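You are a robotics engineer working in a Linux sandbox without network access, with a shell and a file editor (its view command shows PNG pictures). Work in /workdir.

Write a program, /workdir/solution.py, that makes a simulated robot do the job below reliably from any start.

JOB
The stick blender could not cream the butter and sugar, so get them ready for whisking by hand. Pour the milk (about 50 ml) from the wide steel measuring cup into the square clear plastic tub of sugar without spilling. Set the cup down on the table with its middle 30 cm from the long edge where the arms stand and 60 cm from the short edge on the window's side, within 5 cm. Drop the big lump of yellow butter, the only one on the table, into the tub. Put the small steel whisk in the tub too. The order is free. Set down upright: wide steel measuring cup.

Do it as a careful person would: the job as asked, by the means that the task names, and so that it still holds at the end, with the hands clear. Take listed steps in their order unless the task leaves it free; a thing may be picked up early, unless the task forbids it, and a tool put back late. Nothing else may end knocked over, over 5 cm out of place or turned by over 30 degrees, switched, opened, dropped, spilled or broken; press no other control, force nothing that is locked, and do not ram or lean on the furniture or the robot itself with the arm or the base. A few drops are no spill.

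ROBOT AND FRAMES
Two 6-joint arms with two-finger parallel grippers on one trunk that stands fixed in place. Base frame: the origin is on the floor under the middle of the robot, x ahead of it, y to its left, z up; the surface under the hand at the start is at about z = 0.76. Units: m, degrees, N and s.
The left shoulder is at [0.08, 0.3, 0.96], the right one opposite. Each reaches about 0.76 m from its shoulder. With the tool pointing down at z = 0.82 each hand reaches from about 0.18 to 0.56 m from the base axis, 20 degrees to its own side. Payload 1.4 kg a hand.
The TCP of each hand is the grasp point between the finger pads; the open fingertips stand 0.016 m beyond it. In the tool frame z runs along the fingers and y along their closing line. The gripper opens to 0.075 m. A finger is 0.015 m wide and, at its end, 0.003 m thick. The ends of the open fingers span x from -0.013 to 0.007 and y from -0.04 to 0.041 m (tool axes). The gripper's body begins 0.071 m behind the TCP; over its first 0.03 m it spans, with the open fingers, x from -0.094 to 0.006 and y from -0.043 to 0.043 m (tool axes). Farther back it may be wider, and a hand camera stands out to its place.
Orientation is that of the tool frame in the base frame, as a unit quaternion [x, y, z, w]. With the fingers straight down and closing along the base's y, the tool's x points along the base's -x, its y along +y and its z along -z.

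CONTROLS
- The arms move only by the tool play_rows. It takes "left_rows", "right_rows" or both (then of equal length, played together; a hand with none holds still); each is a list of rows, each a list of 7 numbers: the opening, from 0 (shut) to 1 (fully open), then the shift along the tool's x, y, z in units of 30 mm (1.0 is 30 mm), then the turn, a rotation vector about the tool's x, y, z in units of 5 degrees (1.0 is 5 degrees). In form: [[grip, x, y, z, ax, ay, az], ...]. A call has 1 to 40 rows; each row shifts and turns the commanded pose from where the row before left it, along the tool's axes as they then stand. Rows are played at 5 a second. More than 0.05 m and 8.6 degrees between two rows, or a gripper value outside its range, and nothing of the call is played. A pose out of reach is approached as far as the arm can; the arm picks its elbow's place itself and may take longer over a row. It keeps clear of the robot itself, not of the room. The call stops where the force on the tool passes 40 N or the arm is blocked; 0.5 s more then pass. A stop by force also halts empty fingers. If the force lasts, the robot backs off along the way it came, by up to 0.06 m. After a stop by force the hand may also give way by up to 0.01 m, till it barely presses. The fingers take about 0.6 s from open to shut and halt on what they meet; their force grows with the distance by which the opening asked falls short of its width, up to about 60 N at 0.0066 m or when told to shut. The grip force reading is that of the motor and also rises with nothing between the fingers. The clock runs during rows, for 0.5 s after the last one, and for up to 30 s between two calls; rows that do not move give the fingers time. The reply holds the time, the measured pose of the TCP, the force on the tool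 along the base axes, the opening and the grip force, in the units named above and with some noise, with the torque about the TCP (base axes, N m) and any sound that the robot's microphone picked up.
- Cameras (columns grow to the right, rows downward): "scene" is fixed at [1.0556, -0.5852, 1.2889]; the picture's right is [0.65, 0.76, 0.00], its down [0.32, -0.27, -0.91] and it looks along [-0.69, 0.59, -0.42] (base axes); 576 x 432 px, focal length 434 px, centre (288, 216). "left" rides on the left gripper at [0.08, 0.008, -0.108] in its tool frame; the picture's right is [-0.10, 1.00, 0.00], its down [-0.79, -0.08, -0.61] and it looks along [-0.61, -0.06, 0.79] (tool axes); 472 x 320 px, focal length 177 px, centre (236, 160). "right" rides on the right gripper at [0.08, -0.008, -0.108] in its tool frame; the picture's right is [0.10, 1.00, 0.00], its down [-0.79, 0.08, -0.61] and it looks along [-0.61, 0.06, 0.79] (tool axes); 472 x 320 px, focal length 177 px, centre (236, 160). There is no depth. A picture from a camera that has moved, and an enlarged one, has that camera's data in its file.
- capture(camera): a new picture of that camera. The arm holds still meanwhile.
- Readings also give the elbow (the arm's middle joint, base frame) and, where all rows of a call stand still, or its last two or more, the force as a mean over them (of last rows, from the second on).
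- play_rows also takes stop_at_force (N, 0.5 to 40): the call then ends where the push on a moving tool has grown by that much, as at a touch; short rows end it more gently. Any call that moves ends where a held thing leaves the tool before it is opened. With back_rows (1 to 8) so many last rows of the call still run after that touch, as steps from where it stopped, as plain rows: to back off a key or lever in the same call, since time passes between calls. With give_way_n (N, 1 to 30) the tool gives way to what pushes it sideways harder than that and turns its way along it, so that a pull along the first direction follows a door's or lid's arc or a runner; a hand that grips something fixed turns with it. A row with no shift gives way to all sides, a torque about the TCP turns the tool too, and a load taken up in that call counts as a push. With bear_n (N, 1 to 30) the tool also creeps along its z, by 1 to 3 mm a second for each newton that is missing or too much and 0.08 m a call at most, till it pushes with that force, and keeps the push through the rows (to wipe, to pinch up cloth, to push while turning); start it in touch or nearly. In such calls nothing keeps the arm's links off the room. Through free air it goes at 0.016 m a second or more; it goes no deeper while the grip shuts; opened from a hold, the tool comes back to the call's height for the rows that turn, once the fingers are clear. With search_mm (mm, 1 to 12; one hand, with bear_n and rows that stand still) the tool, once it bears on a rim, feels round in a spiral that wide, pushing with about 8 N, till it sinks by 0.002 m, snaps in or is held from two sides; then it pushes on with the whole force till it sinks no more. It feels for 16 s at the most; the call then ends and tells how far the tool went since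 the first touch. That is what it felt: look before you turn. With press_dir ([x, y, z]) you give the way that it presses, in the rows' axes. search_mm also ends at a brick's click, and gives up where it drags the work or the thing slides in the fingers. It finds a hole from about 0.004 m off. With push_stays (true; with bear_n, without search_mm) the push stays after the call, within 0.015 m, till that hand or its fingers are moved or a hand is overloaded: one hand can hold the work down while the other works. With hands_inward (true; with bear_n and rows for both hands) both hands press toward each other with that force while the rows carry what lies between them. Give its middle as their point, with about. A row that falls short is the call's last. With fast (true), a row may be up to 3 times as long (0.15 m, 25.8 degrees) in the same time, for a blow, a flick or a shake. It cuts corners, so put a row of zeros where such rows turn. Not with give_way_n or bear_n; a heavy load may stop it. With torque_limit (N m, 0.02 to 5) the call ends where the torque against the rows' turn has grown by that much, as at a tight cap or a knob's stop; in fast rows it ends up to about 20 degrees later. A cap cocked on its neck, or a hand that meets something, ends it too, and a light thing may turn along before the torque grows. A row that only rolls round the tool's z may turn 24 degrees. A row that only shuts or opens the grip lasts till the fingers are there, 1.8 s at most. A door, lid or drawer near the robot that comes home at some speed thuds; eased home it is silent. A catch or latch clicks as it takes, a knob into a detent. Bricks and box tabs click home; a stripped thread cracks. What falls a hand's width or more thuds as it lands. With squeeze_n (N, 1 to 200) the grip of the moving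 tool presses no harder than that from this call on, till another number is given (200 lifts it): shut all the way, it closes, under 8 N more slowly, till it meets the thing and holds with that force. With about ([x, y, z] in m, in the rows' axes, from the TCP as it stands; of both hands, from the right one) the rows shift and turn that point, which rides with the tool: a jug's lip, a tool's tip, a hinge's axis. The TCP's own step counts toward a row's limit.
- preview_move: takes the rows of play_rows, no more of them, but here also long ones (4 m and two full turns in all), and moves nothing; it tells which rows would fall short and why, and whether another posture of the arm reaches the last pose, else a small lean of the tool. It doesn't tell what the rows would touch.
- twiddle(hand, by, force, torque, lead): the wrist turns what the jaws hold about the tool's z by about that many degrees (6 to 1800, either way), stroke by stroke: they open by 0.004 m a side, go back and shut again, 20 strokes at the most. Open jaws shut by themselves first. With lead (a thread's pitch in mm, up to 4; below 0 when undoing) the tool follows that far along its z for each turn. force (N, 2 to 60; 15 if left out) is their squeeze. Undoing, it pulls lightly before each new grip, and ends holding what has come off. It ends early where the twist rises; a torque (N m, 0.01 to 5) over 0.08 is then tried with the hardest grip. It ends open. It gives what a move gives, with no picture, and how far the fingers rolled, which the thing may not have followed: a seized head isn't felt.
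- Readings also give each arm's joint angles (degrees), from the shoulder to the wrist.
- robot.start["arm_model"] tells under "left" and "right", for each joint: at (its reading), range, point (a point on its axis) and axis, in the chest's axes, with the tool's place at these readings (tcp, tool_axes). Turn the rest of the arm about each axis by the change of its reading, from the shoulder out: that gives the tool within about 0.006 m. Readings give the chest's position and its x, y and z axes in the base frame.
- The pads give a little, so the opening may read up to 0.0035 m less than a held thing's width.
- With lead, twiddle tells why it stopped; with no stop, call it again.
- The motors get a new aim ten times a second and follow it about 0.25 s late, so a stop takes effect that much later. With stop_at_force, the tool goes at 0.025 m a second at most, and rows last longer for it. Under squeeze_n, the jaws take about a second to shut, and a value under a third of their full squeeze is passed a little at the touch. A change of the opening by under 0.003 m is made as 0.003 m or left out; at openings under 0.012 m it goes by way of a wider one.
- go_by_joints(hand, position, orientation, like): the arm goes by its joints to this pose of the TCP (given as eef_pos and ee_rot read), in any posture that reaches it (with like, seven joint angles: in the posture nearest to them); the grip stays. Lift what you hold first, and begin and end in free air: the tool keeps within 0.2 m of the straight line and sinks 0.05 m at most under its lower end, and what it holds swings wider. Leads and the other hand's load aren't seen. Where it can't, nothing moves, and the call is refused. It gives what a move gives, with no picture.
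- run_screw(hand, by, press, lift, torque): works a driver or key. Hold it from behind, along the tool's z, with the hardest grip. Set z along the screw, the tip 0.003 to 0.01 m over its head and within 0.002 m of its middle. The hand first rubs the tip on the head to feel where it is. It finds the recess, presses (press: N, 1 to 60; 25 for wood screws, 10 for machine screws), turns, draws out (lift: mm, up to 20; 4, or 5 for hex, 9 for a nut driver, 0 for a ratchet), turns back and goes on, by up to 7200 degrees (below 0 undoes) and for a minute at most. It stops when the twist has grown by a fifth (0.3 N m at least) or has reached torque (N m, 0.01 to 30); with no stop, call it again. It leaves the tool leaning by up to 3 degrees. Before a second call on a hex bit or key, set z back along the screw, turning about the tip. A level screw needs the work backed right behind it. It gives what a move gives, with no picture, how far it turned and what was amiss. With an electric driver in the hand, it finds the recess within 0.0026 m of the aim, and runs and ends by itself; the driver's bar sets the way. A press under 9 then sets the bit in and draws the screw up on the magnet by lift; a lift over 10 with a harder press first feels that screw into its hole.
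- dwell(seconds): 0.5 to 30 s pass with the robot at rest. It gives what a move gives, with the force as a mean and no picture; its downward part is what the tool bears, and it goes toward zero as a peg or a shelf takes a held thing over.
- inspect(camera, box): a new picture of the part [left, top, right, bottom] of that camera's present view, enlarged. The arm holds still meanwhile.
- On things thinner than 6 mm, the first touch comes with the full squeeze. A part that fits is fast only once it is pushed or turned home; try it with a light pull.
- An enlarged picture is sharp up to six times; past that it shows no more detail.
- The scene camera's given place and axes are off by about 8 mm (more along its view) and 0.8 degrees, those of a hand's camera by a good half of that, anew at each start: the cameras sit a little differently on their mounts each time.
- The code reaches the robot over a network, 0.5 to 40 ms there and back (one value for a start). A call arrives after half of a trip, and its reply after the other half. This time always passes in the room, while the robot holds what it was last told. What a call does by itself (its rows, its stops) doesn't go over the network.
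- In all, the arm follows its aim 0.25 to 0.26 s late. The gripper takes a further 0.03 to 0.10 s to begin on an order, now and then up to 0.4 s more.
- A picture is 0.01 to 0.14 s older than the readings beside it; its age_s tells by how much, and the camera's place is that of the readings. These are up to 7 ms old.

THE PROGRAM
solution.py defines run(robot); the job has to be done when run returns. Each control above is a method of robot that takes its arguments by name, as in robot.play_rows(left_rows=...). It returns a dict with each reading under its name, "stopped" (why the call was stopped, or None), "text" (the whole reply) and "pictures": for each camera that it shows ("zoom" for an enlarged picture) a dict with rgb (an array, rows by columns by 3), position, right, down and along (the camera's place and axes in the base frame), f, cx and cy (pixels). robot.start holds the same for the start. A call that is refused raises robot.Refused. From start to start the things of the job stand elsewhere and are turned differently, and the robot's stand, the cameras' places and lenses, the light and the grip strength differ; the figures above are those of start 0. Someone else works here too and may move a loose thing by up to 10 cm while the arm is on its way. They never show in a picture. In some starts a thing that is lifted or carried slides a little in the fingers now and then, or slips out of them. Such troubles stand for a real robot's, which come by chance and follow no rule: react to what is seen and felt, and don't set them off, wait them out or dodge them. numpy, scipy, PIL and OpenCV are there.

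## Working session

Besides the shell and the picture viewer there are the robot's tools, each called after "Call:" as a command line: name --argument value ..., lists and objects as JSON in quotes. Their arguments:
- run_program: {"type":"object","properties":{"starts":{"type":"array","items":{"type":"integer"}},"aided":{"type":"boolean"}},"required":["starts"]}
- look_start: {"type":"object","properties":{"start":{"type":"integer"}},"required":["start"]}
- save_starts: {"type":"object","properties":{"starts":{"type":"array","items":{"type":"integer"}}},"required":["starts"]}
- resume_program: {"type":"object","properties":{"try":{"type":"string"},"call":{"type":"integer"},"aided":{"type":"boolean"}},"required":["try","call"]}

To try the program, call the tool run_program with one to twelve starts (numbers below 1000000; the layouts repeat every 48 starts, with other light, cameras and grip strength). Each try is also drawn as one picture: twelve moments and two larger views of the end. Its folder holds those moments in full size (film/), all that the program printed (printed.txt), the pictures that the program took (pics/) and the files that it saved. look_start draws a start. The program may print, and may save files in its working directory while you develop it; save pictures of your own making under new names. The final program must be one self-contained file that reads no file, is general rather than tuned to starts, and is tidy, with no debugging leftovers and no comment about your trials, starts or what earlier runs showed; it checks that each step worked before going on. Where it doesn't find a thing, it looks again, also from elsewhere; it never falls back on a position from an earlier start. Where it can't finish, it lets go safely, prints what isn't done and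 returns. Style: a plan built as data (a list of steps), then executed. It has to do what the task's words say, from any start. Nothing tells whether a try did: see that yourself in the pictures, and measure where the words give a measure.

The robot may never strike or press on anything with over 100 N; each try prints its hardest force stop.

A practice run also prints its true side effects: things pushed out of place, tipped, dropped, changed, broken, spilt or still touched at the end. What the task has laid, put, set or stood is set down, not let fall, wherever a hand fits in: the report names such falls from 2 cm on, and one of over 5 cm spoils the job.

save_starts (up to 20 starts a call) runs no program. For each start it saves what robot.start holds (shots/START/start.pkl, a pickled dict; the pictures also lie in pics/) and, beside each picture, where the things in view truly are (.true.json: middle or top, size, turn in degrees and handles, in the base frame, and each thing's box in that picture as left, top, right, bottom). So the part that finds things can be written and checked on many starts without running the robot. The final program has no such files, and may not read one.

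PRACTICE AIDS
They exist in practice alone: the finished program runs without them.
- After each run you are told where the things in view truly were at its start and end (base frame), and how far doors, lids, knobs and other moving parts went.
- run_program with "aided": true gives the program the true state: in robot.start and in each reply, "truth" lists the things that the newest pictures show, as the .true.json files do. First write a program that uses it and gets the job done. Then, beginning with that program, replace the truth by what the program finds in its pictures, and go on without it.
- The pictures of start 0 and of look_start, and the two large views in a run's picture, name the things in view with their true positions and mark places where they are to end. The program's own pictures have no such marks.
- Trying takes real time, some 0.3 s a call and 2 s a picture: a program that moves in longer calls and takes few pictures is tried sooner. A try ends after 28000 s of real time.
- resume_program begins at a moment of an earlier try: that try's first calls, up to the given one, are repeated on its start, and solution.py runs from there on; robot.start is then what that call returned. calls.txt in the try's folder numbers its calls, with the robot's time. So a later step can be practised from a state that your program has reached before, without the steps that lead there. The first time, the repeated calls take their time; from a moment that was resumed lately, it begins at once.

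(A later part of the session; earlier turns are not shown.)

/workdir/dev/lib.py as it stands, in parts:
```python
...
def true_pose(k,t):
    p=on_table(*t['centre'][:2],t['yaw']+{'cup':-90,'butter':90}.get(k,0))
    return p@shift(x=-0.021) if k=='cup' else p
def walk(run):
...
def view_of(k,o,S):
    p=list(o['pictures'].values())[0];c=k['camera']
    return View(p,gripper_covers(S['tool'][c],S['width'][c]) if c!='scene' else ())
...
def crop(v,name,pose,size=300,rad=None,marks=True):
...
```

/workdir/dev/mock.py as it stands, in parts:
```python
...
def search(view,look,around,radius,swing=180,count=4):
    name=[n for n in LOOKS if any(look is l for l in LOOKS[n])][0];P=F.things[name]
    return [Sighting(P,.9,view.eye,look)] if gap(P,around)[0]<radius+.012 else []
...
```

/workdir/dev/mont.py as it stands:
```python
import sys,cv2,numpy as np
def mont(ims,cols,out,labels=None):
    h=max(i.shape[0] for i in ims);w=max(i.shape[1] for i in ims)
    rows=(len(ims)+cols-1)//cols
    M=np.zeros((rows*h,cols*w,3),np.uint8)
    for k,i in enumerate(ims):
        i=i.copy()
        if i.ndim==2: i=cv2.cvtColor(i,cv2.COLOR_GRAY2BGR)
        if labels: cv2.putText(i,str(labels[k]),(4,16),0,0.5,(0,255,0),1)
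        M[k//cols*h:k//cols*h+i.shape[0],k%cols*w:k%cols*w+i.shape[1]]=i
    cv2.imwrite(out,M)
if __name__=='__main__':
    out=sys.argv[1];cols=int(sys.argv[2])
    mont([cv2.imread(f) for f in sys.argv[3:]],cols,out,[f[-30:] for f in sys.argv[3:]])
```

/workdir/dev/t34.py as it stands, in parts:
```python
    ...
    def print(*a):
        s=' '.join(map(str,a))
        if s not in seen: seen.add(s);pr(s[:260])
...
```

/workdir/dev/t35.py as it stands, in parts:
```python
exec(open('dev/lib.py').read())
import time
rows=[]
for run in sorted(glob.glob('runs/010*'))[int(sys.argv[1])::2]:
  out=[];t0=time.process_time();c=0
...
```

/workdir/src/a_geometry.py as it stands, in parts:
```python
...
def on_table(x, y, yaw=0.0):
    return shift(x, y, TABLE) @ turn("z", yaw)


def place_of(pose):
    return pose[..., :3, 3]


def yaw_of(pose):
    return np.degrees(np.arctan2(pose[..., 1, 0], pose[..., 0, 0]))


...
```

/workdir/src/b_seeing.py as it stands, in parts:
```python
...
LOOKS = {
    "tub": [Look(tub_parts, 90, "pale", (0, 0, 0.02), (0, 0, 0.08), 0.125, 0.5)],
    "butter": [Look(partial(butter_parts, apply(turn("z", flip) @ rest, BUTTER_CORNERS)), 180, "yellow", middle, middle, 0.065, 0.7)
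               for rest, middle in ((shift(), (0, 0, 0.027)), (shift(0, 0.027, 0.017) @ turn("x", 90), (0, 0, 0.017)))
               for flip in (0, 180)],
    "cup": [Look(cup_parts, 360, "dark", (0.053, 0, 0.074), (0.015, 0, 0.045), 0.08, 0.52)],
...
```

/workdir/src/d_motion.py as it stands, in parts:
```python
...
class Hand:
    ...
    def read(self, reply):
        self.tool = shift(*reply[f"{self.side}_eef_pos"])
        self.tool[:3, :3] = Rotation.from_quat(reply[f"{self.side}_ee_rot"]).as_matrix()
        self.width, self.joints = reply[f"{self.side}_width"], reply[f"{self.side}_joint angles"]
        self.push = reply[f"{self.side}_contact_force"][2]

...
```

```bash
cd /workdir; for s in 14 10 29; do echo == $s; grep -v ' sight ' runs/011_start$s/dev.txt | cut -c1-190; done
```

```text
== 14
41 t24 FOUND tub [-5 -8  0  3] butter [-10   0   0   3] cup [-7 -4  0  1] whisk [235 878   0 100]
49 t34 GOAL [0.571, 0.109] err [-9.  9.]
51 t38 GOAL [0.571, 0.117] err [-9. 17.]
55 t45 look_at butter right [ 0.  0. -1.] [-1.  0. -0.] ok
58 t49 close_in butter False step [ 4. -1. -1.] err [-12   1   6   4]
63 t58 TRUE grasp butter take butter [0.314, -0.146, 0.789] -> [0.312, -0.151, 0.789] 60.0 0
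64 t61 grasp butter ok 0.0265 off [-0. -3. -3.]
65 t61 choose drop 0.91
67 t65 at tub butter true-believed [ 15.   9. -14.] from tub [ 7.  1. 53.] tilt 14
69 t67 at tub butter true-believed [ 15.   9. -14.] from tub [ 7.  1. 11.] tilt 14
79 t73 CHECK butter_is_in_tub True
82 t77 look_at cup left [ 0.3 -0.  -1. ] [-1.  -0.  -0.3] ok
85 t80 close_in cup False step [ 0.  4. -1.] err [ -4 -10   4   5]
90 t88 grasp cup ok 0.0166 off [-2. -0. -3.]
96 t100 lower cup tool-target [ 2. -2.  1.]
102 t110 look_at cup right [-0.9  0.  -0.4] [ 0.4 -0.  -0.9] ok
105 t113 close_in cup False step [ 2. -0. -2.] err [  2 -10  -7   1]
110 t121 grasp cup ok 0.0164 off [ 7. -0.  3.]
111 t121 choose pour 0.88
116 t121 white {'scene': 0.98, 'left': 1.34}
118 t129 at tub cup true-believed [3. 2. 2.] from tub [-34.  47.  90.] tilt 3
121 t132 at tub cup true-believed [3. 2. 2.] from tub [-29.  43.  81.] tilt 4
134 t160 white {'scene': 0.98, 'left': 1.52}
134 t160 CHECK milk_is_in_tub True
142 t173 lower cup tool-target [ 7.  5. -4.]
148 t185 CHECK cup_is_at_goal True
156 t189 CHECK whisk_is_in_tub False
163 t189 CHECK whisk_is_in_tub False
170 t189 CHECK whisk_is_in_tub False
177 t189 CHECK whisk_is_in_tub False
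177 t189 END cup-goal [-8. 26.] axis [ 9. 39.] tilt 0 butter [ 23. -11. -30.] whisk [ -20. -151.  -48.]
177 t189 cpu 34
== 10
42 t25 FOUND tub [0 2 0 1] butter [-2  3  0 -1] cup [ 1 -1  0  0] whisk [-7  2  0  0]
50 t36 GOAL [0.528, 0.145] err [-2. -5.]
52 t39 GOAL [0.528, 0.155] err [-2.  5.]
56 t47 look_at butter right [-0.3  0.  -1. ] [-1.   0.   0.3] ok
57 t49 TRUE close_in butter take butter [0.282, -0.148, 0.789] -> [0.316, -0.231, 0.789] -128.0 0
60 t52 close_in butter False GONE
66 t56 look_at butter right [-0.3  0.  -1. ] [-1.   0.   0.3] ok
69 t59 close_in butter False step [3. 2. 1.] err [-1  6  5  1]
73 t67 TRUE grasp butter take butter [0.316, -0.231, 0.789] -> [0.32, -0.228, 0.789] -132.0 0
74 t70 STOP grasp butter take None stopped in row 10 (right hand): the held thing left the tool
77 t74 grasp butter FAILED 0.066
80 t76 look_at butter right [ 0.  0. -1.] [-1.  0. -0.] ok
83 t80 close_in butter True step [-0.  3.  1.] err [-3  7  4  5]
88 t90 grasp butter ok 0.0317 off [ 1. -2. -2.]
89 t90 choose drop 0.79
90 t95 STOP drop_butter - None stopped in row 17 (right hand): the held thing left the tool
90 t95 !! drop_butter - heard thud
100 t102 CHECK butter_is_in_tub True
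103 t105 look_at cup left [-0.7  0.  -0.7] [ 0.7 -0.  -0.7] ok
107 t110 close_in cup False step [ 5.  1. -0.] err [-4  1 -4 -1]
113 t119 grasp cup ok 0.0166 off [ 3. -1.  5.]
120 t128 lower cup tool-target [ 8. -4.  0.]
125 t133 look_at cup left [-0.9  0.  -0.4] [ 0.4 -0.  -0.9] ok
128 t136 close_in cup False step [ 5. -5.  0.] err [ 1 -5 -6 -2]
133 t145 grasp cup ok 0.0154 off [ 6. -1.  2.]
134 t145 choose pour 0.61
139 t145 white {'scene': 0.86, 'right': 1.51}
141 t152 at tub cup true-believed [ -8.   5. -25.] from tub [-54.   2.  59.] tilt 3
145 t156 at tub cup true-believed [ -9.   5. -25.] from tub [-61.  -7.  54.] tilt 3
157 t182 white {'scene': 1.01, 'right': 1.77}
157 t182 CHECK milk_is_in_tub True
163 t195 lower cup tool-target [ 9. -3. 15.]
168 t201 CHECK cup_is_at_goal True
172 t207 look_at whisk right [-0.3  0.  -0.9] [ 0.9  0.  -0.3] ok
175 t211 close_in whisk False step [-3. -1.  6.] err [-6  2  0  2]
184 t223 grasp whisk ok 0.0163 off [-4. -0.  2.]
185 t225 STOP carry_level whisk set_down take None stopped in row 4 (right hand): the held thing left the tool;
195 t232 CHECK whisk_is_in_tub False
215 t252 FOUND whisk [-8  0  0  4]
218 t258 look_at whisk right [-0.3  0.  -0.9] [ 0.9  0.  -0.3] ok
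221 t262 close_in whisk False step [ 3. -4.  3.] err [-2  4  0  3]
230 t274 grasp whisk ok 0.0163 off [ 3. -1. -1.]
239 t286 lower whisk tool-target [ 7. -1. -1.]
244 t291 look_at whisk right [ 0.  0. -1.] [1. 0. 0.] ok
247 t295 close_in whisk False step [-1.  0.  3.] err [-6  6  0  2]
257 t308 grasp whisk ok 0.0163 off [-2. -1.  1.]
258 t308 choose insert 1.0
260 t314 at tub whisk true-believed [-5. -2. 13.] from tub [-13.   0. 138.] tilt 81
262 t316 at tub whisk true-believed [-6. -2. 14.] from tub [-12.   1.  51.] tilt 81
271 t325 lower whisk tool-target [ 2. -1. -9.]
280 t334 CHECK whisk_is_in_tub True
280 t334 END cup-goal [-6.  4.] axis [15.  8.] tilt 0 butter [  2.  25. -31.] whisk [ 9. 16. 31.]
280 t334 cpu 44
== 29
43 t24 FOUND tub [-4 -6  0 -1] butter [-5 -2  0  3] cup [-5  3  0 -2] whisk [ 6  3  0 -1]
51 t34 GOAL [0.582, 0.222] err [ 2. 22.]
53 t37 GOAL [0.582, 0.222] err [ 2. 22.]
57 t46 look_at butter right [ 0.  0. -1.] [-1.  0. -0.] ok
61 t50 close_in butter False step [-4.  2.  3.] err [ 2 16 10 -2]
65 t58 TRUE grasp butter take butter [0.37, -0.148, 0.789] -> [0.374, -0.147, 0.789] -158.0 0
66 t61 grasp butter ok 0.0273 off [  1.  -0. -11.]
67 t61 choose drop 0.8
69 t67 at tub butter true-believed [10. -2. -9.] from tub [-1. -7. 55.] tilt 37
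72 t70 at tub butter true-believed [ 9. -2. -9.] from tub [ 4. -8. 18.] tilt 37
73 t71 !! drop_butter - heard thud
80 t76 CHECK butter_is_in_tub True
83 t79 look_at cup left [-0.5  0.  -0.9] [ 0.9 -0.  -0.5] ok
86 t83 close_in cup False step [-2.  2. -2.] err [ 4 -5  0  0]
91 t91 grasp cup ok 0.0165 off [-0. -1.  1.]
98 t107 lower cup tool-target [ 3. -3.  0.]
104 t118 look_at cup right [-0.8  0.  -0.5] [ 0.5 -0.  -0.8] ok
107 t121 close_in cup False step [ 4.  6. -5.] err [-13   8  13  -3]
111 t127 TRUE grasp cup take cup [0.404, 0.084, 0.808] -> [0.4, 0.091, 0.809] -46.0 1
112 t129 grasp cup ok 0.0164 off [-14.   2.  -7.]
113 t129 choose pour 0.47
116 t129 white {'scene': 1.41}
118 t136 at tub cup true-believed [10. -5.  5.] from tub [-26.  43.  96.] tilt 4
122 t140 at tub cup true-believed [ 9. -6.  5.] from tub [-21.  39.  89.] tilt 3
135 t170 white {'scene': 1.69}
135 t170 CHECK milk_is_in_tub True
142 t183 lower cup tool-target [4. 5. 2.]
148 t193 CHECK cup_is_at_goal True
152 t199 look_at whisk right [ 0.  0. -1.] [-1.  0. -0.] ok
154 t202 close_in whisk False step [ 1.  1. -2.] err [6 7 0 2]
163 t214 grasp whisk ok 0.0164 off [-1. -2.  2.]
164 t218 STOP carry_level whisk set_down take None stopped in row 17 (right hand): the held thing left the tool
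174 t226 CHECK whisk_is_in_tub False
194 t245 FOUND whisk [-7 -8  0  1]
200 t254 look_at whisk right [ 0.6 -0.3 -0.7] [-0.8 -0.3 -0.6] ok
204 t259 close_in whisk False GONE
207 t261 look_at whisk right [ 0.6 -0.2 -0.7] [-0.8 -0.1 -0.6] ok
211 t267 close_in whisk False GONE
214 t274 look_at whisk right [ 0.5  0.  -0.9] [0.9 0.  0.5] ok
217 t277 close_in whisk False step [-4. -3. -1.] err [ 0  4  0 -3]
224 t287 grasp whisk ok 0.0166 off [ 5. -3. -4.]
225 t287 choose insert 1.0
229 t298 at tub whisk true-believed [ -5.  -5. -10.] from tub [-16. -15. 116.] tilt 92
231 t301 at tub whisk true-believed [-6. -4. -9.] from tub [-18. -15.  27.] tilt 92
232 t303 TRUE lower whisk insert_whi butter [0.641, -0.143, 0.805] -> [0.647, -0.135, 0.8] -74.0 24
234 t305 TRUE lower whisk insert_whi butter [0.648, -0.132, 0.798] -> [0.643, -0.128, 0.796] -82.0 49
234 t305 lower whisk tool-target [-2.  5. 41.]
243 t313 CHECK whisk_is_in_tub True
243 t313 END cup-goal [-10.  -3.] axis [ 3. 13.] tilt 0 butter [ 11.  18. -34.] whisk [  7. -28.  34.]
243 t313 cpu 41
```

View /workdir/runs/011_start14/film.png

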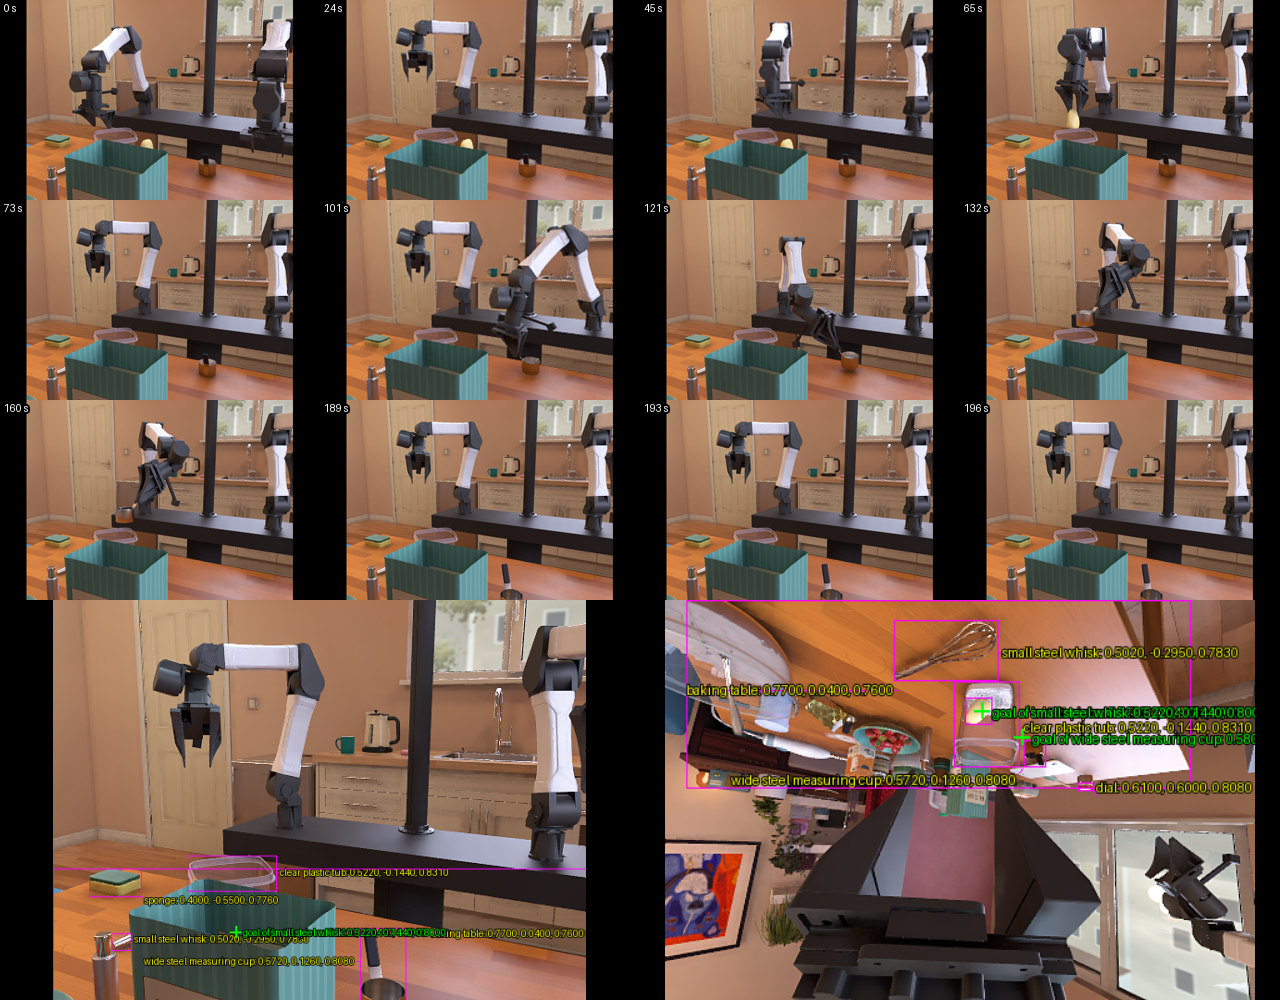

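```bash
cd /workdir && grep 'sight.*whisk' runs/011_start14/dev.txt | cut -c1-150; for s in 2 9 12 4 5 8 11 13 15; do echo == $s; grep -v ' sight ' runs/011_start$s/dev.txt | grep -v 'CHECK.*True\|look_at.*ok\|cpu\|choose' | cut -c1-130 | cut -d' ' -f2-; done
```

```text
7 t2   sight left whisk 0.65 [180 -37  -2  68] g [177 -34]
12 t6   sight left whisk 0.85 [234 872 -15 100] g [218 857]
18 t10   sight left whisk 0.63 [199 892  33 -79] g [260 909]
25 t15   sight right whisk 0.59 [170  77   6 -10] g [178  76]
30 t19   sight right whisk 0.67 [196 217 -24 150] g [173 210]
36 t24   sight right whisk 0.75 [  6  13 -12   2] g [-5  7]
41 t24   sight scene whisk 0.59 [-278   11   -7  -76] g [-261   22]
== 2
t25 FOUND tub [-19  -4   0  -1] butter [-17   2   0   0] cup [-14  -4   0  -3] whisk [-18  -2   0   3]
t35 GOAL [0.567, 0.211] err [-13.  11.]
t38 GOAL [0.567, 0.202] err [-13.   2.]
t50 close_in butter False step [ 3. -2. -2.] err [  5 -12   2   1]
t61 grasp butter ok 0.0338 off [ 0. -0. -1.]
t68 at tub butter true-believed [ 4.  1. 14.] from tub [-21.  -7.  77.] tilt 61
t71 at tub butter true-believed [ 3.  1. 14.] from tub [-17.  -5.  38.] tilt 61
t73 !! drop_butter - heard thud
t74 TRUE drop_butter - butter [0.64, -0.022, 0.797] -> [0.645, -0.03, 0.796] 119.0 104
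t78 TRUE park - drop_butter butter [0.645, -0.03, 0.796] -> [0.648, -0.036, 0.795] 119.0 97
t85 close_in cup False step [ 2. -0.  0.] err [ 1  4  0 -3]
t95 grasp cup ok 0.0166 off [ 2. -2.  2.]
t103 lower cup tool-target [ 1.  0. -1.]
t116 close_in cup False step [ 1.  8. -1.] err [-4  4 -9  1]
t124 grasp cup ok 0.0166 off [ 6. -1.  5.]
t124 white {'scene': 1.46, 'left': 1.65}
t131 at tub cup true-believed [-4.  0.  3.] from tub [-75.  25.  90.] tilt 1
t135 at tub cup true-believed [-4.  1.  2.] from tub [-69.  25.  81.] tilt 1
t161 white {'scene': 1.85, 'left': 1.85}
t172 lower cup tool-target [4. 5. 9.]
t194 close_in whisk False step [ 4.  6. 10.] err [-2  5  0  2]
t200 STOP grasp whisk take 15 stopped in row 7 (right hand): the force on the tool changed
t201 TRUE grasp whisk take whisk [0.482, -0.085, 0.783] -> [0.478, -0.085, 0.783] -92.0 5
t204 grasp whisk ok 0.0161 off [ 1. -0. -8.]
t211 at tub whisk true-believed [-4.  1. -1.] from tub [-30.  -5. 126.] tilt 81
t215 at tub whisk true-believed [-2. -1. -1.] from tub [-25.  -4.  34.] tilt 84
t221 lower whisk tool-target [ 2.  1. 23.]
t231 END cup-goal [-23.  -6.] axis [-7.  7.] tilt 0 butter [-10. -21. -38.] whisk [18. -2. 39.]
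== 9
t23 FOUND tub [ 5  5  0 -3] butter [ 7  2  0 10] cup [-1  3  0  4] whisk [ 5 14  0  6]
t32 GOAL [0.589, 0.113] err [ 9. 13.]
t36 GOAL [0.589, 0.116] err [ 9. 16.]
t47 close_in butter False step [-4.  2.  2.] err [8 1 1 8]
t58 grasp butter ok 0.0358 off [-0.  1. -2.]
t62 at tub butter true-believed [ -8.  -7. -13.] from tub [-9. -7. 50.] tilt 48
t66 at tub butter true-believed [ -7.  -7. -13.] from tub [ 0.  0. 16.] tilt 49
t68 !! drop_butter - heard thud
t69 TRUE drop_butter - butter [0.595, -0.036, 0.802] -> [0.591, -0.026, 0.797] -70.0 75
t79 close_in cup False step [ 1. -3. -2.] err [  5 -11  -1  -2]
t87 grasp cup ok 0.0163 off [-2. -2.  2.]
t98 lower cup tool-target [ 6. -2. -1.]
t112 close_in cup False step [-2. -2.  1.] err [ 6  2 17  0]
t122 grasp cup ok 0.0149 off [-16.   1.  -6.]
t122 white {'scene': 1.42, 'left': 1.48}
t129 at tub cup true-believed [-7. -9.  3.] from tub [  7. -61.  93.] tilt 3
t131 at tub cup true-believed [-8. -9.  2.] from tub [  9. -62.  86.] tilt 3
t158 white {'scene': 1.86, 'left': 1.62}
t169 lower cup tool-target [5. 4. 3.]
t191 close_in whisk False step [3. 2. 3.] err [-2 18  0  2]
t203 grasp whisk ok 0.0151 off [-0. -4. -1.]
t212 at tub whisk true-believed [  1.  -7. -23.] from tub [-2. -3. 99.] tilt 96
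t214 at tub whisk true-believed [  2.  -6. -22.] from tub [-2. -3. 16.] tilt 97
t220 lower whisk tool-target [ 3. -4. 27.]
t222 TRUE let_go - insert_whisk whisk [0.602, -0.05, 0.877] -> [0.581, -0.056, 0.871] -29.0 111
t225 TRUE insert_whisk - whisk [0.581, -0.056, 0.871] -> [0.566, -0.059, 0.862] -19.0 122
t229 END cup-goal [-1.  7.] axis [17. 17.] tilt 0 butter [ -8.  19. -37.] whisk [-35. -12.  31.]
== 12
t24 FOUND tub [ 4 -5  0 -6] butter [2 6 0 2] cup [10 -2  0 -3] whisk [ 8 -3  0 -1]
t34 GOAL [0.64, 0.241] err [10. 41.]
t38 GOAL [0.64, 0.22] err [10. 20.]
t48 close_in butter False step [-4.  2.  1.] err [-3 -7  8 -4]
t60 grasp butter ok 0.0346 off [-2. -1. -6.]
t60 TUB MOVED [-15   7   0  -5]
t65 at tub butter true-believed [-4.  0.  0.] from tub [-27.  10.  63.] tilt 34
t68 at tub butter true-believed [-4.  1.  1.] from tub [-20.   9.  24.] tilt 35
t69 !! drop_butter - heard thud
t74 TUB MOVED [ 4 -5  0 -6]
t81 close_in cup False step [-1.  1. -2.] err [ 2  0  7 -6]
t90 grasp cup ok 0.0166 off [-6.  1. -6.]
t102 lower cup tool-target [ 2. -3. -1.]
t116 close_in cup False step [-3.  1. -1.] err [-5 19 11 -3]
t125 grasp cup ok 0.0163 off [-8. -1. -7.]
t125 white {'scene': 93.58}
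t133 at tub cup true-believed [-11.  -1.   1.] from tub [-53.  36.  91.] tilt 5
t135 at tub cup true-believed [-11.  -1.   1.] from tub [-47.  35.  83.] tilt 4
t163 white {'scene': 132.14}
t175 lower cup tool-target [3. 1. 5.]
t198 close_in whisk False step [-12.  -2.   0.] err [-3  4  0 -3]
t211 grasp whisk ok 0.0163 off [-2. -4. -1.]
t220 at tub whisk true-believed [  8.  -4. -12.] from tub [ 11. -13. 113.] tilt 80
t224 at tub whisk true-believed [  7.  -3. -11.] from tub [  9. -13.  23.] tilt 80
t226 TRUE lower whisk insert_whi butter [0.613, -0.048, 0.8] -> [0.618, -0.049, 0.797] 78.0 43
t228 lower whisk tool-target [ 1.  2. 49.]
t237 END cup-goal [-22. -20.] axis [-6. -6.] tilt 0 butter [  4. -26. -33.] whisk [25. 16. 40.]
== 4
t24 FOUND tub [-3 -4  0  1] butter [-5  2  0  3] cup [-6 -3  0  0] whisk [-3  2  0 -1]
t34 GOAL [0.578, 0.156] err [-2.  6.]
t38 GOAL [0.578, 0.16] err [-2. 10.]
t47 TRUE close_in butter take butter [0.325, -0.06, 0.789] -> [0.407, -0.051, 0.789] -91.0 0
t50 close_in butter False GONE
t58 close_in butter False step [-2.  2.  1.] err [-4  2  8  3]
t71 grasp butter ok 0.0334 off [ 1. -0. -3.]
t75 at tub butter true-believed [-3.  2.  7.] from tub [-15.  -2.  68.] tilt 47
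t79 at tub butter true-believed [-2.  2.  7.] from tub [-6. -3. 30.] tilt 48
t81 !! drop_butter - heard thud
t95 close_in cup False step [-0. -3.  3.] err [-1 -5  7  1]
t105 grasp cup ok 0.0163 off [-6.  0. -5.]
t115 lower cup tool-target [ 5.  8. -0.]
t126 close_in cup False step [-1.  1.  1.] err [0 4 1 2]
t133 grasp cup ok 0.0163 off [-3.  1.  1.]
t133 white {'scene': 1.13}
t143 at tub cup true-believed [-4.  0.  5.] from tub [-15. -62.  92.] tilt 1
t147 at tub cup true-believed [-3. -1.  5.] from tub [-10. -63.  87.] tilt 1
t174 white {'scene': 1.67}
t189 lower cup tool-target [ 5.  6. -2.]
t209 close_in whisk False GONE
t213 close_in whisk True step [-19. -10.  13.] err [-10   0   0   3]
t220 STOP grasp whisk take 15 stopped in row 2 (right hand): the force on the tool changed
t224 grasp whisk ok 0.0156 off [-1. -2.  1.]
t233 at tub whisk true-believed [  0.   2. -10.] from tub [-17.   7. 107.] tilt 79
t238 at tub whisk true-believed [ -0.   2. -11.] from tub [-22.   6.  20.] tilt 79
t244 lower whisk tool-target [-0. -0. 27.]
t254 END cup-goal [-6.  9.] axis [11. 22.] tilt 0 butter [ -6.  19. -35.] whisk [-28.   5.  40.]
== 5
t24 FOUND tub [ 8 -5  0 -1] butter [ 4 -1  0 -2] cup [6 2 0 1] whisk [-2  3  0  1]
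t34 GOAL [0.578, 0.147] err [-2. -3.]
t37 GOAL [0.578, 0.159] err [-2.  9.]
t48 close_in butter False step [-1.  3. -2.] err [-7  6  5 -1]
t58 grasp butter ok 0.0341 off [-2.  1. -3.]
t63 at tub butter true-believed [6. 1. 3.] from tub [11.  0. 84.] tilt 49
t65 at tub butter true-believed [5. 1. 2.] from tub [12. -1. 46.] tilt 49
t66 !! drop_butter - heard thud
t81 close_in cup False step [ 5. -3. -1.] err [ 4 13  6  2]
t87 TRUE grasp cup take cup [0.469, 0.205, 0.808] -> [0.467, 0.212, 0.809] -66.0 4
t89 grasp cup ok 0.0165 off [-8.  1. -1.]
t89 white {'scene': 0.9, 'left': 0.71}
t101 at tub cup true-believed [-4. -2.  6.] from tub [ -3. -63.  94.] tilt 0
t103 at tub cup true-believed [-4. -2.  5.] from tub [ -3. -63.  83.] tilt 0
t132 white {'scene': 1.5, 'left': 1.8}
t146 lower cup tool-target [ 4.  5. -1.]
t169 close_in whisk False step [-12.  -5.   6.] err [ 6 -2  0  2]
t175 STOP grasp whisk take 15 stopped in row 8 (right hand): the force on the tool changed
t178 grasp whisk ok 0.0163 off [  1.  -2. -15.]
t188 at tub whisk true-believed [-5. -4. -9.] from tub [ 10. -10. 113.] tilt 72
t194 at tub whisk true-believed [ -6.  -4. -10.] from tub [  9. -10.  22.] tilt 72
t199 lower whisk tool-target [ 5.  2. 37.]
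t208 END cup-goal [-6. -1.] axis [10. 13.] tilt 0 butter [ -2. -16. -37.] whisk [18. -1. 42.]
== 8
t23 FOUND tub [  2 -14   0   0] butter [ -9 -13   0   8] cup [-2 -9  0  1] whisk [15 -1  0  5]
t33 GOAL [0.584, 0.117] err [ 4. 17.]
t36 GOAL [0.584, 0.116] err [ 4. 16.]
t48 close_in butter False step [-3.  5. -1.] err [1 9 0 3]
t58 grasp butter ok 0.0339 off [ 0. -1. -0.]
t65 at tub butter true-believed [-4. -6. -4.] from tub [ -4. -21.  68.] tilt 28
t67 at tub butter true-believed [-4. -5. -4.] from tub [ -3. -20.  22.] tilt 28
t80 close_in cup False step [1. 7. 0.] err [-3  5  6 -3]
t90 grasp cup ok 0.0163 off [-2. -0. -6.]
t102 lower cup tool-target [ 3. -3. -1.]
t114 close_in cup True step [-5.  5.  0.] err [ 0 19  6 -3]
t123 grasp cup ok 0.0163 off [-8.  1. -6.]
t123 white {'scene': 1.44}
t131 at tub cup true-believed [-6. -7.  8.] from tub [  6. -79.  97.] tilt 5
t133 at tub cup true-believed [-6. -8.  7.] from tub [  7. -80.  84.] tilt 5
t161 white {'scene': 1.76, 'left': 1.71}
t173 lower cup tool-target [6. 5. 4.]
t193 close_in whisk False step [-0.  8. -1.] err [5 8 0 3]
t205 grasp whisk ok 0.0157 off [-2. -4.  0.]
t213 at tub whisk true-believed [ -5.  -4. -14.] from tub [ -5. -25. 107.] tilt 80
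t216 at tub whisk true-believed [ -3.  -5. -14.] from tub [ -2. -24.  23.] tilt 81
t225 lower whisk tool-target [0. 4. 5.]
t234 END cup-goal [-3.  3.] axis [13. 16.] tilt 0 butter [ 19. -25. -29.] whisk [18. -5. 28.]
== 11
t24 FOUND tub [16 -4  0  2] butter [ 10 -16   0   2] cup [ 15 -17   0   4] whisk [20 -5  0  2]
t34 GOAL [0.535, 0.141] err [ 5. -9.]
t38 GOAL [0.535, 0.161] err [ 5. 11.]
t50 close_in butter False step [-3.  6.  2.] err [-4  3 -6  1]
t60 grasp butter ok 0.0346 off [0. 2. 4.]
t65 at tub butter true-believed [-3. -3.  1.] from tub [11. -9. 71.] tilt 31
t68 at tub butter true-believed [-3. -3.  0.] from tub [12. -8. 27.] tilt 31
t69 !! drop_butter - heard thud
t83 close_in cup False step [ 1.  1. -4.] err [ 7 -3 -4  5]
t88 TRUE grasp cup take cup [0.298, 0.142, 0.808] -> [0.301, 0.138, 0.809] 146.0 2
t90 grasp cup ok 0.0162 off [-3.  0.  2.]
t110 lower cup tool-target [ 6.  1. -7.]
t127 close_in cup False step [ 0.  4. -2.] err [ 8 13  6 -2]
t136 grasp cup ok 0.0162 off [-8.  0. -3.]
t136 white {'scene': 1.28}
t143 at tub cup true-believed [-7.  5.  2.] from tub [-15.  57.  92.] tilt 3
t146 at tub cup true-believed [-7.  6.  2.] from tub [-11.  55.  82.] tilt 3
t174 white {'scene': 1.76}
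t188 lower cup tool-target [3. 4. 5.]
t210 close_in whisk False step [-0.  9. -4.] err [ 9 -2  0  1]
t218 TRUE grasp whisk take whisk [0.336, -0.29, 0.783] -> [0.34, -0.289, 0.783] -70.0 4
t221 grasp whisk ok 0.0162 off [-1. -5. -3.]
t229 at tub whisk true-believed [-4. -0.  4.] from tub [ 17.   2. 126.] tilt 72
t232 at tub whisk true-believed [-3. -0.  4.] from tub [17.  2. 36.] tilt 72
t243 lower whisk tool-target [  4.  -1. -17.]
t246 TRUE let_go - insert_whisk whisk [0.563, -0.208, 0.864] -> [0.561, -0.2, 0.861] -142.0 66
t252 END cup-goal [-9. -8.] axis [7. 6.] tilt 0 butter [ 11.  22. -32.] whisk [16. 12. 30.]
== 13
t25 FOUND tub [ 9  2  0 -2] butter [ 7  8  0 -4] cup [11  8  0 -4] whisk [ 8  4  0 -3]
t35 GOAL [0.578, 0.196] err [-2. -4.]
t38 GOAL [0.578, 0.207] err [-2.  7.]
t48 close_in butter False step [-0.  1. -1.] err [-8  4  0  0]
t59 grasp butter ok 0.0339 off [-3.  1.  0.]
t63 at tub butter true-believed [-0. -1.  9.] from tub [ 5.  4. 88.] tilt 64
t65 at tub butter true-believed [-1. -1.  9.] from tub [ 6.  3. 51.] tilt 63
t66 !! drop_butter - heard thud
t80 close_in cup False step [ 2. -1. -2.] err [-1 -1 -3 -1]
t89 grasp cup ok 0.0165 off [2. 2. 2.]
t100 lower cup tool-target [ 9. -4. -2.]
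t116 close_in cup False step [-6. -7.  6.] err [ 0  8 10  2]
t126 grasp cup ok 0.0165 off [-6.  0. -6.]
t126 white {'scene': 47.21, 'left': 0.78}
t133 at tub cup true-believed [ 2.  2. -3.] from tub [ -5. -49.  72.] tilt 4
t136 at tub cup true-believed [ 2.  3. -3.] from tub [ -1. -48.  79.] tilt 3
t162 white {'scene': 92.22, 'left': 1.94}
t177 lower cup tool-target [5. 6. 6.]
t199 close_in whisk False step [-4. -9.  4.] err [ 6 -1  0 -1]
t210 grasp whisk ok 0.016 off [-2.  1. -2.]
t218 at tub whisk true-believed [ -1.  -3. -13.] from tub [  4.   1. 110.] tilt 78
t221 at tub whisk true-believed [ -1.  -4. -12.] from tub [ 4.  1. 24.] tilt 78
t223 TRUE lower whisk insert_whi butter [0.639, -0.09, 0.797] -> [0.642, -0.089, 0.793] 59.0 93
t225 lower whisk tool-target [-1. -2. 43.]
t234 END cup-goal [ 2. -1.] axis [19. 12.] tilt 0 butter [ -3.   3. -40.] whisk [19. 11. 47.]
== 15
t23 FOUND tub [15 -6  0  4] butter [ 15 -13   0   0] cup [12 -6  0 -5] whisk [ 11 -12   0  -4]
t33 GOAL [0.542, 0.156] err [12.  6.]
t36 GOAL [0.542, 0.166] err [12. 16.]
t48 close_in butter False step [-6. -1. -3.] err [ 3 15 -8  2]
t55 TRUE grasp butter take butter [0.261, -0.182, 0.789] -> [0.268, -0.182, 0.789] 169.0 0
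t58 grasp butter ok 0.0348 off [ 0. -1.  6.]
t63 at tub butter true-believed [ -1.  -7. -19.] from tub [  9. -15.  46.] tilt 58
t65 at tub butter true-believed [ -1.  -8. -19.] from tub [ 11. -15.   4.] tilt 58
t67 !! drop_butter - heard thud
t78 close_in cup False step [ 2.  1. -1.] err [ 1 -3  3  0]
t89 grasp cup ok 0.0163 off [ 1. -1. -1.]
t96 lower cup tool-target [ 1. -0.  0.]
t111 close_in cup False step [-2.  3.  0.] err [-1 31 19 -3]
t119 TRUE grasp cup take cup [0.443, 0.183, 0.808] -> [0.447, 0.182, 0.808] 2.0 0
t122 grasp cup ok 0.0133 off [-19.  -1.  -7.]
t122 white {'scene': 1.53}
t128 at tub cup true-believed [-13. -16.   2.] from tub [ -4. -75.  80.] tilt 3
t132 at tub cup true-believed [-13. -16.   2.] from tub [ -2. -76.  80.] tilt 3
t158 white {'scene': 1.97}
t170 lower cup tool-target [3. 5. 5.]
t190 close_in whisk False step [-20.  -9.   2.] err [ -3 -10   0   2]
t198 TRUE grasp whisk take whisk [0.406, -0.296, 0.783] -> [0.413, -0.299, 0.783] 59.0 4
t201 grasp whisk ok 0.0155 off [-1. -8. -2.]
t212 lower whisk tool-target [0. 1. 0.]
t225 close_in whisk False step [-6. -7. -2.] err [  1 -15   0   1]
t237 grasp whisk ok 0.0155 off [-1.  2.  1.]
t244 at tub whisk true-believed [  8.  -7. -27.] from tub [ 17. -16. 100.] tilt 86
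t248 at tub whisk true-believed [  8.  -7. -27.] from tub [ 18. -15.  11.] tilt 86
t250 TRUE lower whisk insert_whi butter [0.611, -0.036, 0.797] -> [0.615, -0.035, 0.796] 102.0 79
t251 lower whisk tool-target [ 0.  4. 44.]
t261 END cup-goal [  2. -12.] axis [17.  2.] tilt 0 butter [  9. -27. -34.] whisk [ 22. -17.  32.]
```

```bash
cd /workdir && cat dev/show.py | cut -c1-200; python3 dev/show.py runs/011_start14 '^capture.*find' 3 472
```

```text
import sys,pickle,cv2,re
from mont import mont
L=pickle.load(open(sys.argv[1]+'/log.pkl','rb'));pat=sys.argv[2];cols=int(sys.argv[3]) if len(sys.argv)>3 else 4;W=int(sys.argv[4]) if len(sys.argv)>4 else 400
ims=[];lab=[]
for i,(n,k,o) in enumerate(L):
    if n in('capture','inspect'):
        t=f"{i} {n[0]} {k['camera']} {k.get('tag','')}"
        if re.search(pat,t):
            im=list(o['pictures'].values())[0]['rgb'][...,::-1];ims.append(cv2.resize(im,(W,W*im.shape[0]//im.shape[1]),interpolation=cv2.INTER_AREA));lab.append(t)
mont(ims,cols,'v/a.png',lab)Traceback (most recent call last):
  File "/workdir/dev/show.py", line 10, in <module>
    mont(ims,cols,'v/a.png',lab)
    ~~~~^^^^^^^^^^^^^^^^^^^^^^^^
  File "/workdir/dev/mont.py", line 3, in mont
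    h=max(i.shape[0] for i in ims);w=max(i.shape[1] for i in ims)
ValueError: max() iterable argument is empty
```

```bash
cd /workdir && python3 dev/show.py runs/011_start14 ' c .* find' 3 472
```

```text
(no output)
```

View /workdir/v/a.png

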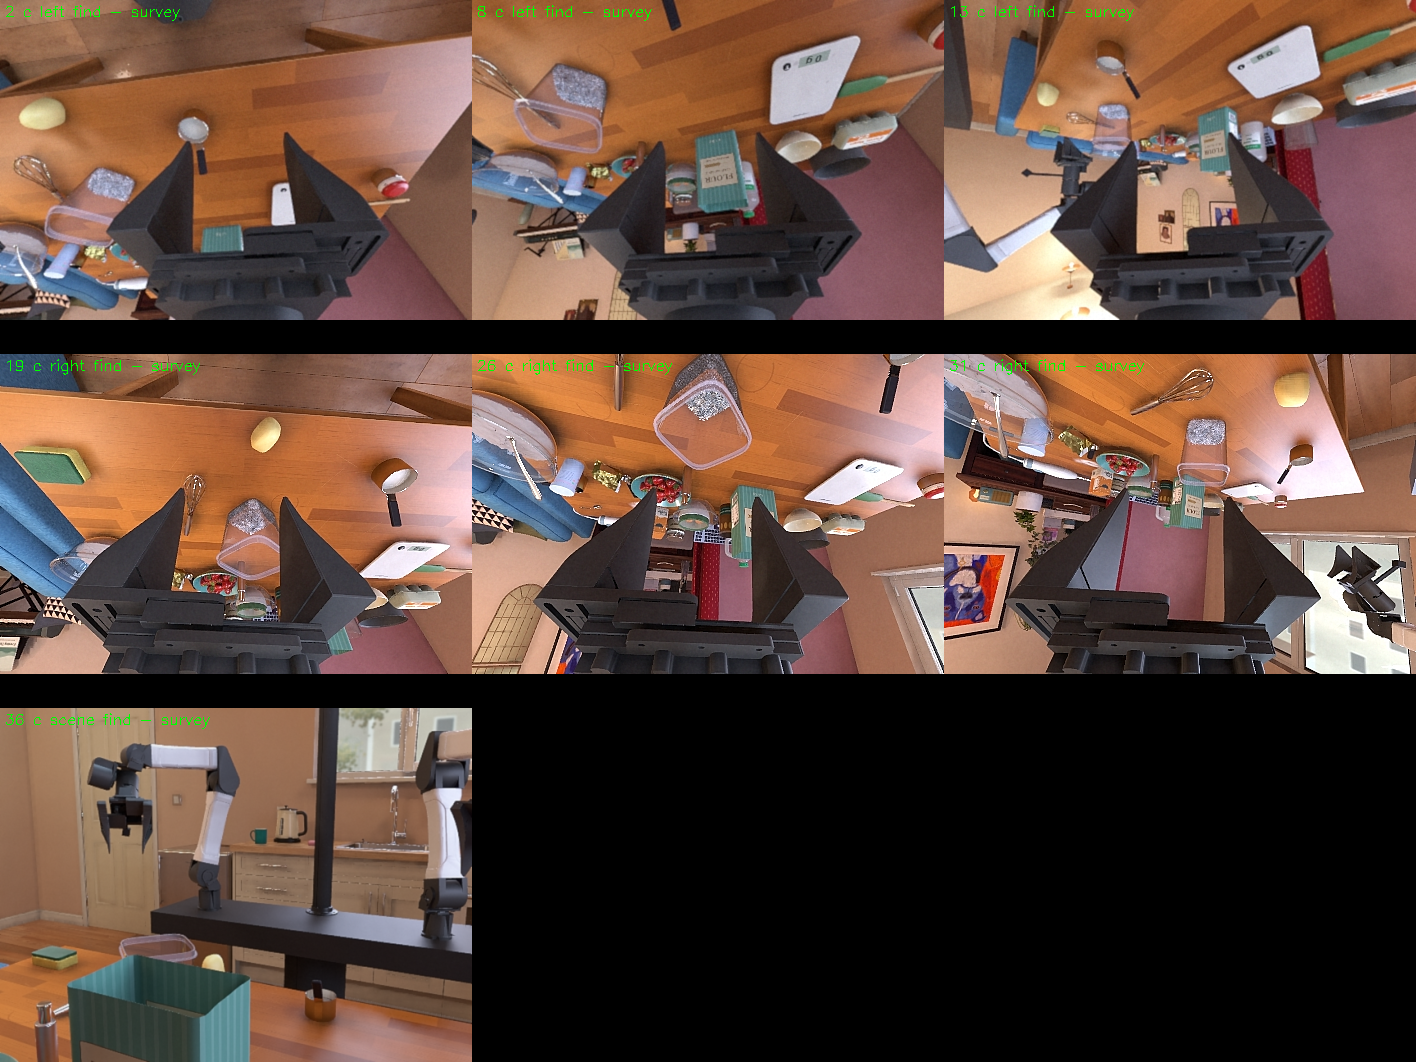

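```bash
cd /workdir && cat > dev/t36.py <<'EOF'
import glob,re,numpy as np
for name in('whisk','cup','butter','tub'):
  print(name)
  for f in sorted(glob.glob('runs/01[01]*/dev.txt')):
    out=[]
    for l in open(f):
        if 'FOUND' in l: break
        m=re.match(r'\d+ t\d+\s+sight (\w+) '+name+r' ([\d.]+) \[(.*?)\] g \[(.*?)\]',l)
        if m:
            g=np.array(m[4].split(),float);out.append((np.hypot(*g)<60,m[1][0]+m[2][1:],g))
    t=[o[1] for o in out if o[0]];b=[o[1] for o in out if not o[0]]
    if name=='whisk' or b or len(t)<4: print(' ',f[5:-8],'true',*t,'| false',*b)
EOF
python3 dev/t36.py | cut -c1-150
```

```text
whisk
  010_start1 true r.90 | false r.78 r.66 l.57 l.67 l.77 s.73
  010_start10 true r.82 r.77 s.68 | false l.61 l.68 r.76
  010_start12 true r.89 r.80 r.74 l.80 l.80 | false l.59 s.56
  010_start17 true r.79 | false r.64 r.62 l.64 l.74 l.65 s.64
  010_start2 true r.77 r.73 l.77 l.75 s.83 | false r.56 l.71
  010_start28 true r.73 r.91 r.81 l.63 | false l.86 l.80 s.79
  010_start29 true r.93 r.61 l.89 l.85 | false r.73 l.65 s.70
  010_start3 true r.94 l.73 s.88 | false r.78 l.69 l.71
  010_start4 true l.84 l.73 r.85 r.71 | false l.69 r.72 s.70
  010_start6 true l.76 l.73 r.74 r.75 s.83 | false l.72
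  010_start7 true r.78 r.66 r.84 l.81 l.67 s.78 | false l.65
  010_start9 true r.75 r.82 l.79 | false r.74 l.78 l.65 s.67
  011_start10 true r.82 r.77 s.68 | false l.62 l.66 l.56 r.75
  011_start11 true r.83 l.75 l.65 s.69 | false r.68 r.58 l.66
  011_start12 true r.89 r.81 r.75 l.79 l.77 | false l.60 s.56
  011_start13 true r.84 r.74 s.78 | false r.57 l.58 l.65 l.65
  011_start14 true r.75 | false l.65 l.85 l.63 r.59 r.67 s.59
  011_start15 true r.88 r.61 l.63 s.71 | false r.71 l.59 l.64
  011_start2 true r.78 r.72 l.75 l.74 s.83 | false r.58 l.72
  011_start29 true r.94 r.60 l.89 l.84 | false r.72 l.64 s.69
  011_start4 true l.83 l.61 l.74 r.87 r.73 | false r.75 s.70
  011_start5 true r.82 r.87 | false r.61 l.65 l.70 l.61
  011_start8 true r.70 l.60 | false r.60 r.70 l.64 l.77 s.63
  011_start9 true r.76 r.82 l.81 | false r.73 l.78 l.65 s.67
cup
  010_start10 true l.00 l.83 r.87 r.92 s.96 | false r.66
  010_start17 true r.89 r.87 l.97 l.03 l.96 s.84 | false r.82
  010_start4 true l.00 l.00 r.69 r.86 s.97 | false l.53
  010_start6 true l.90 r.78 r.61 s.96 | false r.76
  011_start10 true l.00 l.82 r.87 r.93 s.95 | false l.53 r.66
  011_start11 true r.91 l.98 l.84 s.91 | false r.83
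  011_start13 true r.86 l.00 l.82 s.01 | false r.96 l.53
  011_start15 true r.83 l.86 l.63 l.84 s.78 | false r.55
butter
  010_start12 true r.99 r.88 r.90 l.93 l.79 | false l.83
  010_start6 true l.91 r.04 r.82 s.86 | false l.93
  011_start11 true r.96 r.89 l.92 l.87 s.94 | false l.95
  011_start14 true l.95 l.96 r.97 r.99 | false s.96
tub
  010_start1 true r.83 l.95 l.78 s.95 | false r.61 r.59
  010_start12 true r.89 r.78 l.94 l.63 s.77 | false r.67
  010_start17 true r.89 r.70 l.89 s.98 | false r.58 l.51 l.60
  010_start2 true r.86 l.93 l.70 s.91 | false r.69 r.68 l.52
  010_start29 true r.87 r.79 l.87 s.86 | false r.64 l.50
  010_start3 true r.88 r.75 l.74 l.91 s.86 | false r.64 l.65
  010_start4 true l.92 l.66 r.90 r.78 s.73 | false r.59
  010_start6 true l.91 r.90 s.77 | false l.54 r.59 r.62
  010_start7 true r.85 l.99 l.69 s.89 | false r.60 r.65 l.52
  010_start9 true r.90 r.58 l.96 l.73 s.96 | false r.61 l.53
  011_start11 true r.88 r.87 r.82 l.73 l.86 s.87 | false l.64
  011_start12 true r.90 r.79 l.94 l.63 s.77 | false r.68 l.50
  011_start13 true r.85 l.92 l.69 s.78 | false r.64 r.65
  011_start15 true r.85 l.91 s.87 | false r.59 r.62 l.53
  011_start2 true r.86 l.92 s.91 | false r.68 r.68 l.53
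  011_start29 true r.88 r.78 l.87 s.86 | false r.63
  011_start4 true l.92 l.66 r.90 r.79 s.73 | false l.52 r.59
  011_start5 true r.95 l.87 | false r.57 r.66 l.51 l.61
  011_start8 true r.88 l.83 l.95 s.88 | false r.60 r.63 l.50
  011_start9 true r.89 l.96 l.74 s.96 | false r.61 r.62 l.53
```

```bash
cd /workdir && cat > dev/t37.py <<'EOF'
# collect whisk fits (true and false) in the enlarged pictures of the surveys and look_ats
exec(open('dev/lib.py').read())
D=[];look=LOOKS['whisk'][0]
runs=sorted(glob.glob('runs/011*'))+[r for r in sorted(glob.glob('runs/010*')) if not glob.glob(r.replace('010','011'))]
for run in runs[int(sys.argv[1])::2]:
  ends={}
  for l in open(run+'/dev.txt'):
    m=re.match(r'(\d+) t\d+\s+sight (\w+) whisk ([\d.]+) \[(.*?)\] g \[(.*?)\]',l)
    if m: ends[int(m[1])-1]=(float(m[3]),np.array(m[4].split(),float),np.array(m[5].split(),float))
  for i,n,k,o,S in walk(run):
    if i in ends and n=='inspect':
        sc,e,g=ends[i];T=true_pose('whisk',S['T']['whisk']);P=on_table(*(place_of(T)[:2]+g/1000),yaw_of(T)+e[3])
        v=view_of(k,o,S);f=search(v,look,P,.008,20,2)
        if f: D.append((run[5:],i,k,o['pictures'],{x:S[x] for x in('tool','width')},f[0].pose,f[0].score,np.hypot(*g)<60 and abs(e[3])<25,place_of(P)[:2]))
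pickle.dump(D,open(f'dev/t37_{sys.argv[1]}.pkl','wb'))
EOF
(python3 dev/t37.py 0 & python3 dev/t37.py 1; wait) 2>&1 | tail -5
cat > dev/t38.py <<'EOF'
exec(open('dev/lib.py').read())
D=sum([pickle.load(open(f'dev/t37_{k}.pkl','rb')) for k in(0,1)],[])
sel=sorted([d for d in D if d[7]==(sys.argv[1]=='t')],key=lambda d:-d[6])
sel=sel[:30] if sys.argv[1]=='f' else sel[-30:]
mont([crop(view_of(d[2],{'pictures':d[3]},d[4]),'whisk',d[5],230,marks=1) for d in sel],6,'v/a.png',[f'{d[0][9:]} {d[2]["camera"][0]}{d[6]:.2f} {d[8].round(2).tolist()}' for d in sel])
print(len(D))
EOF
python3 dev/t38.py f
```

```text
175
```

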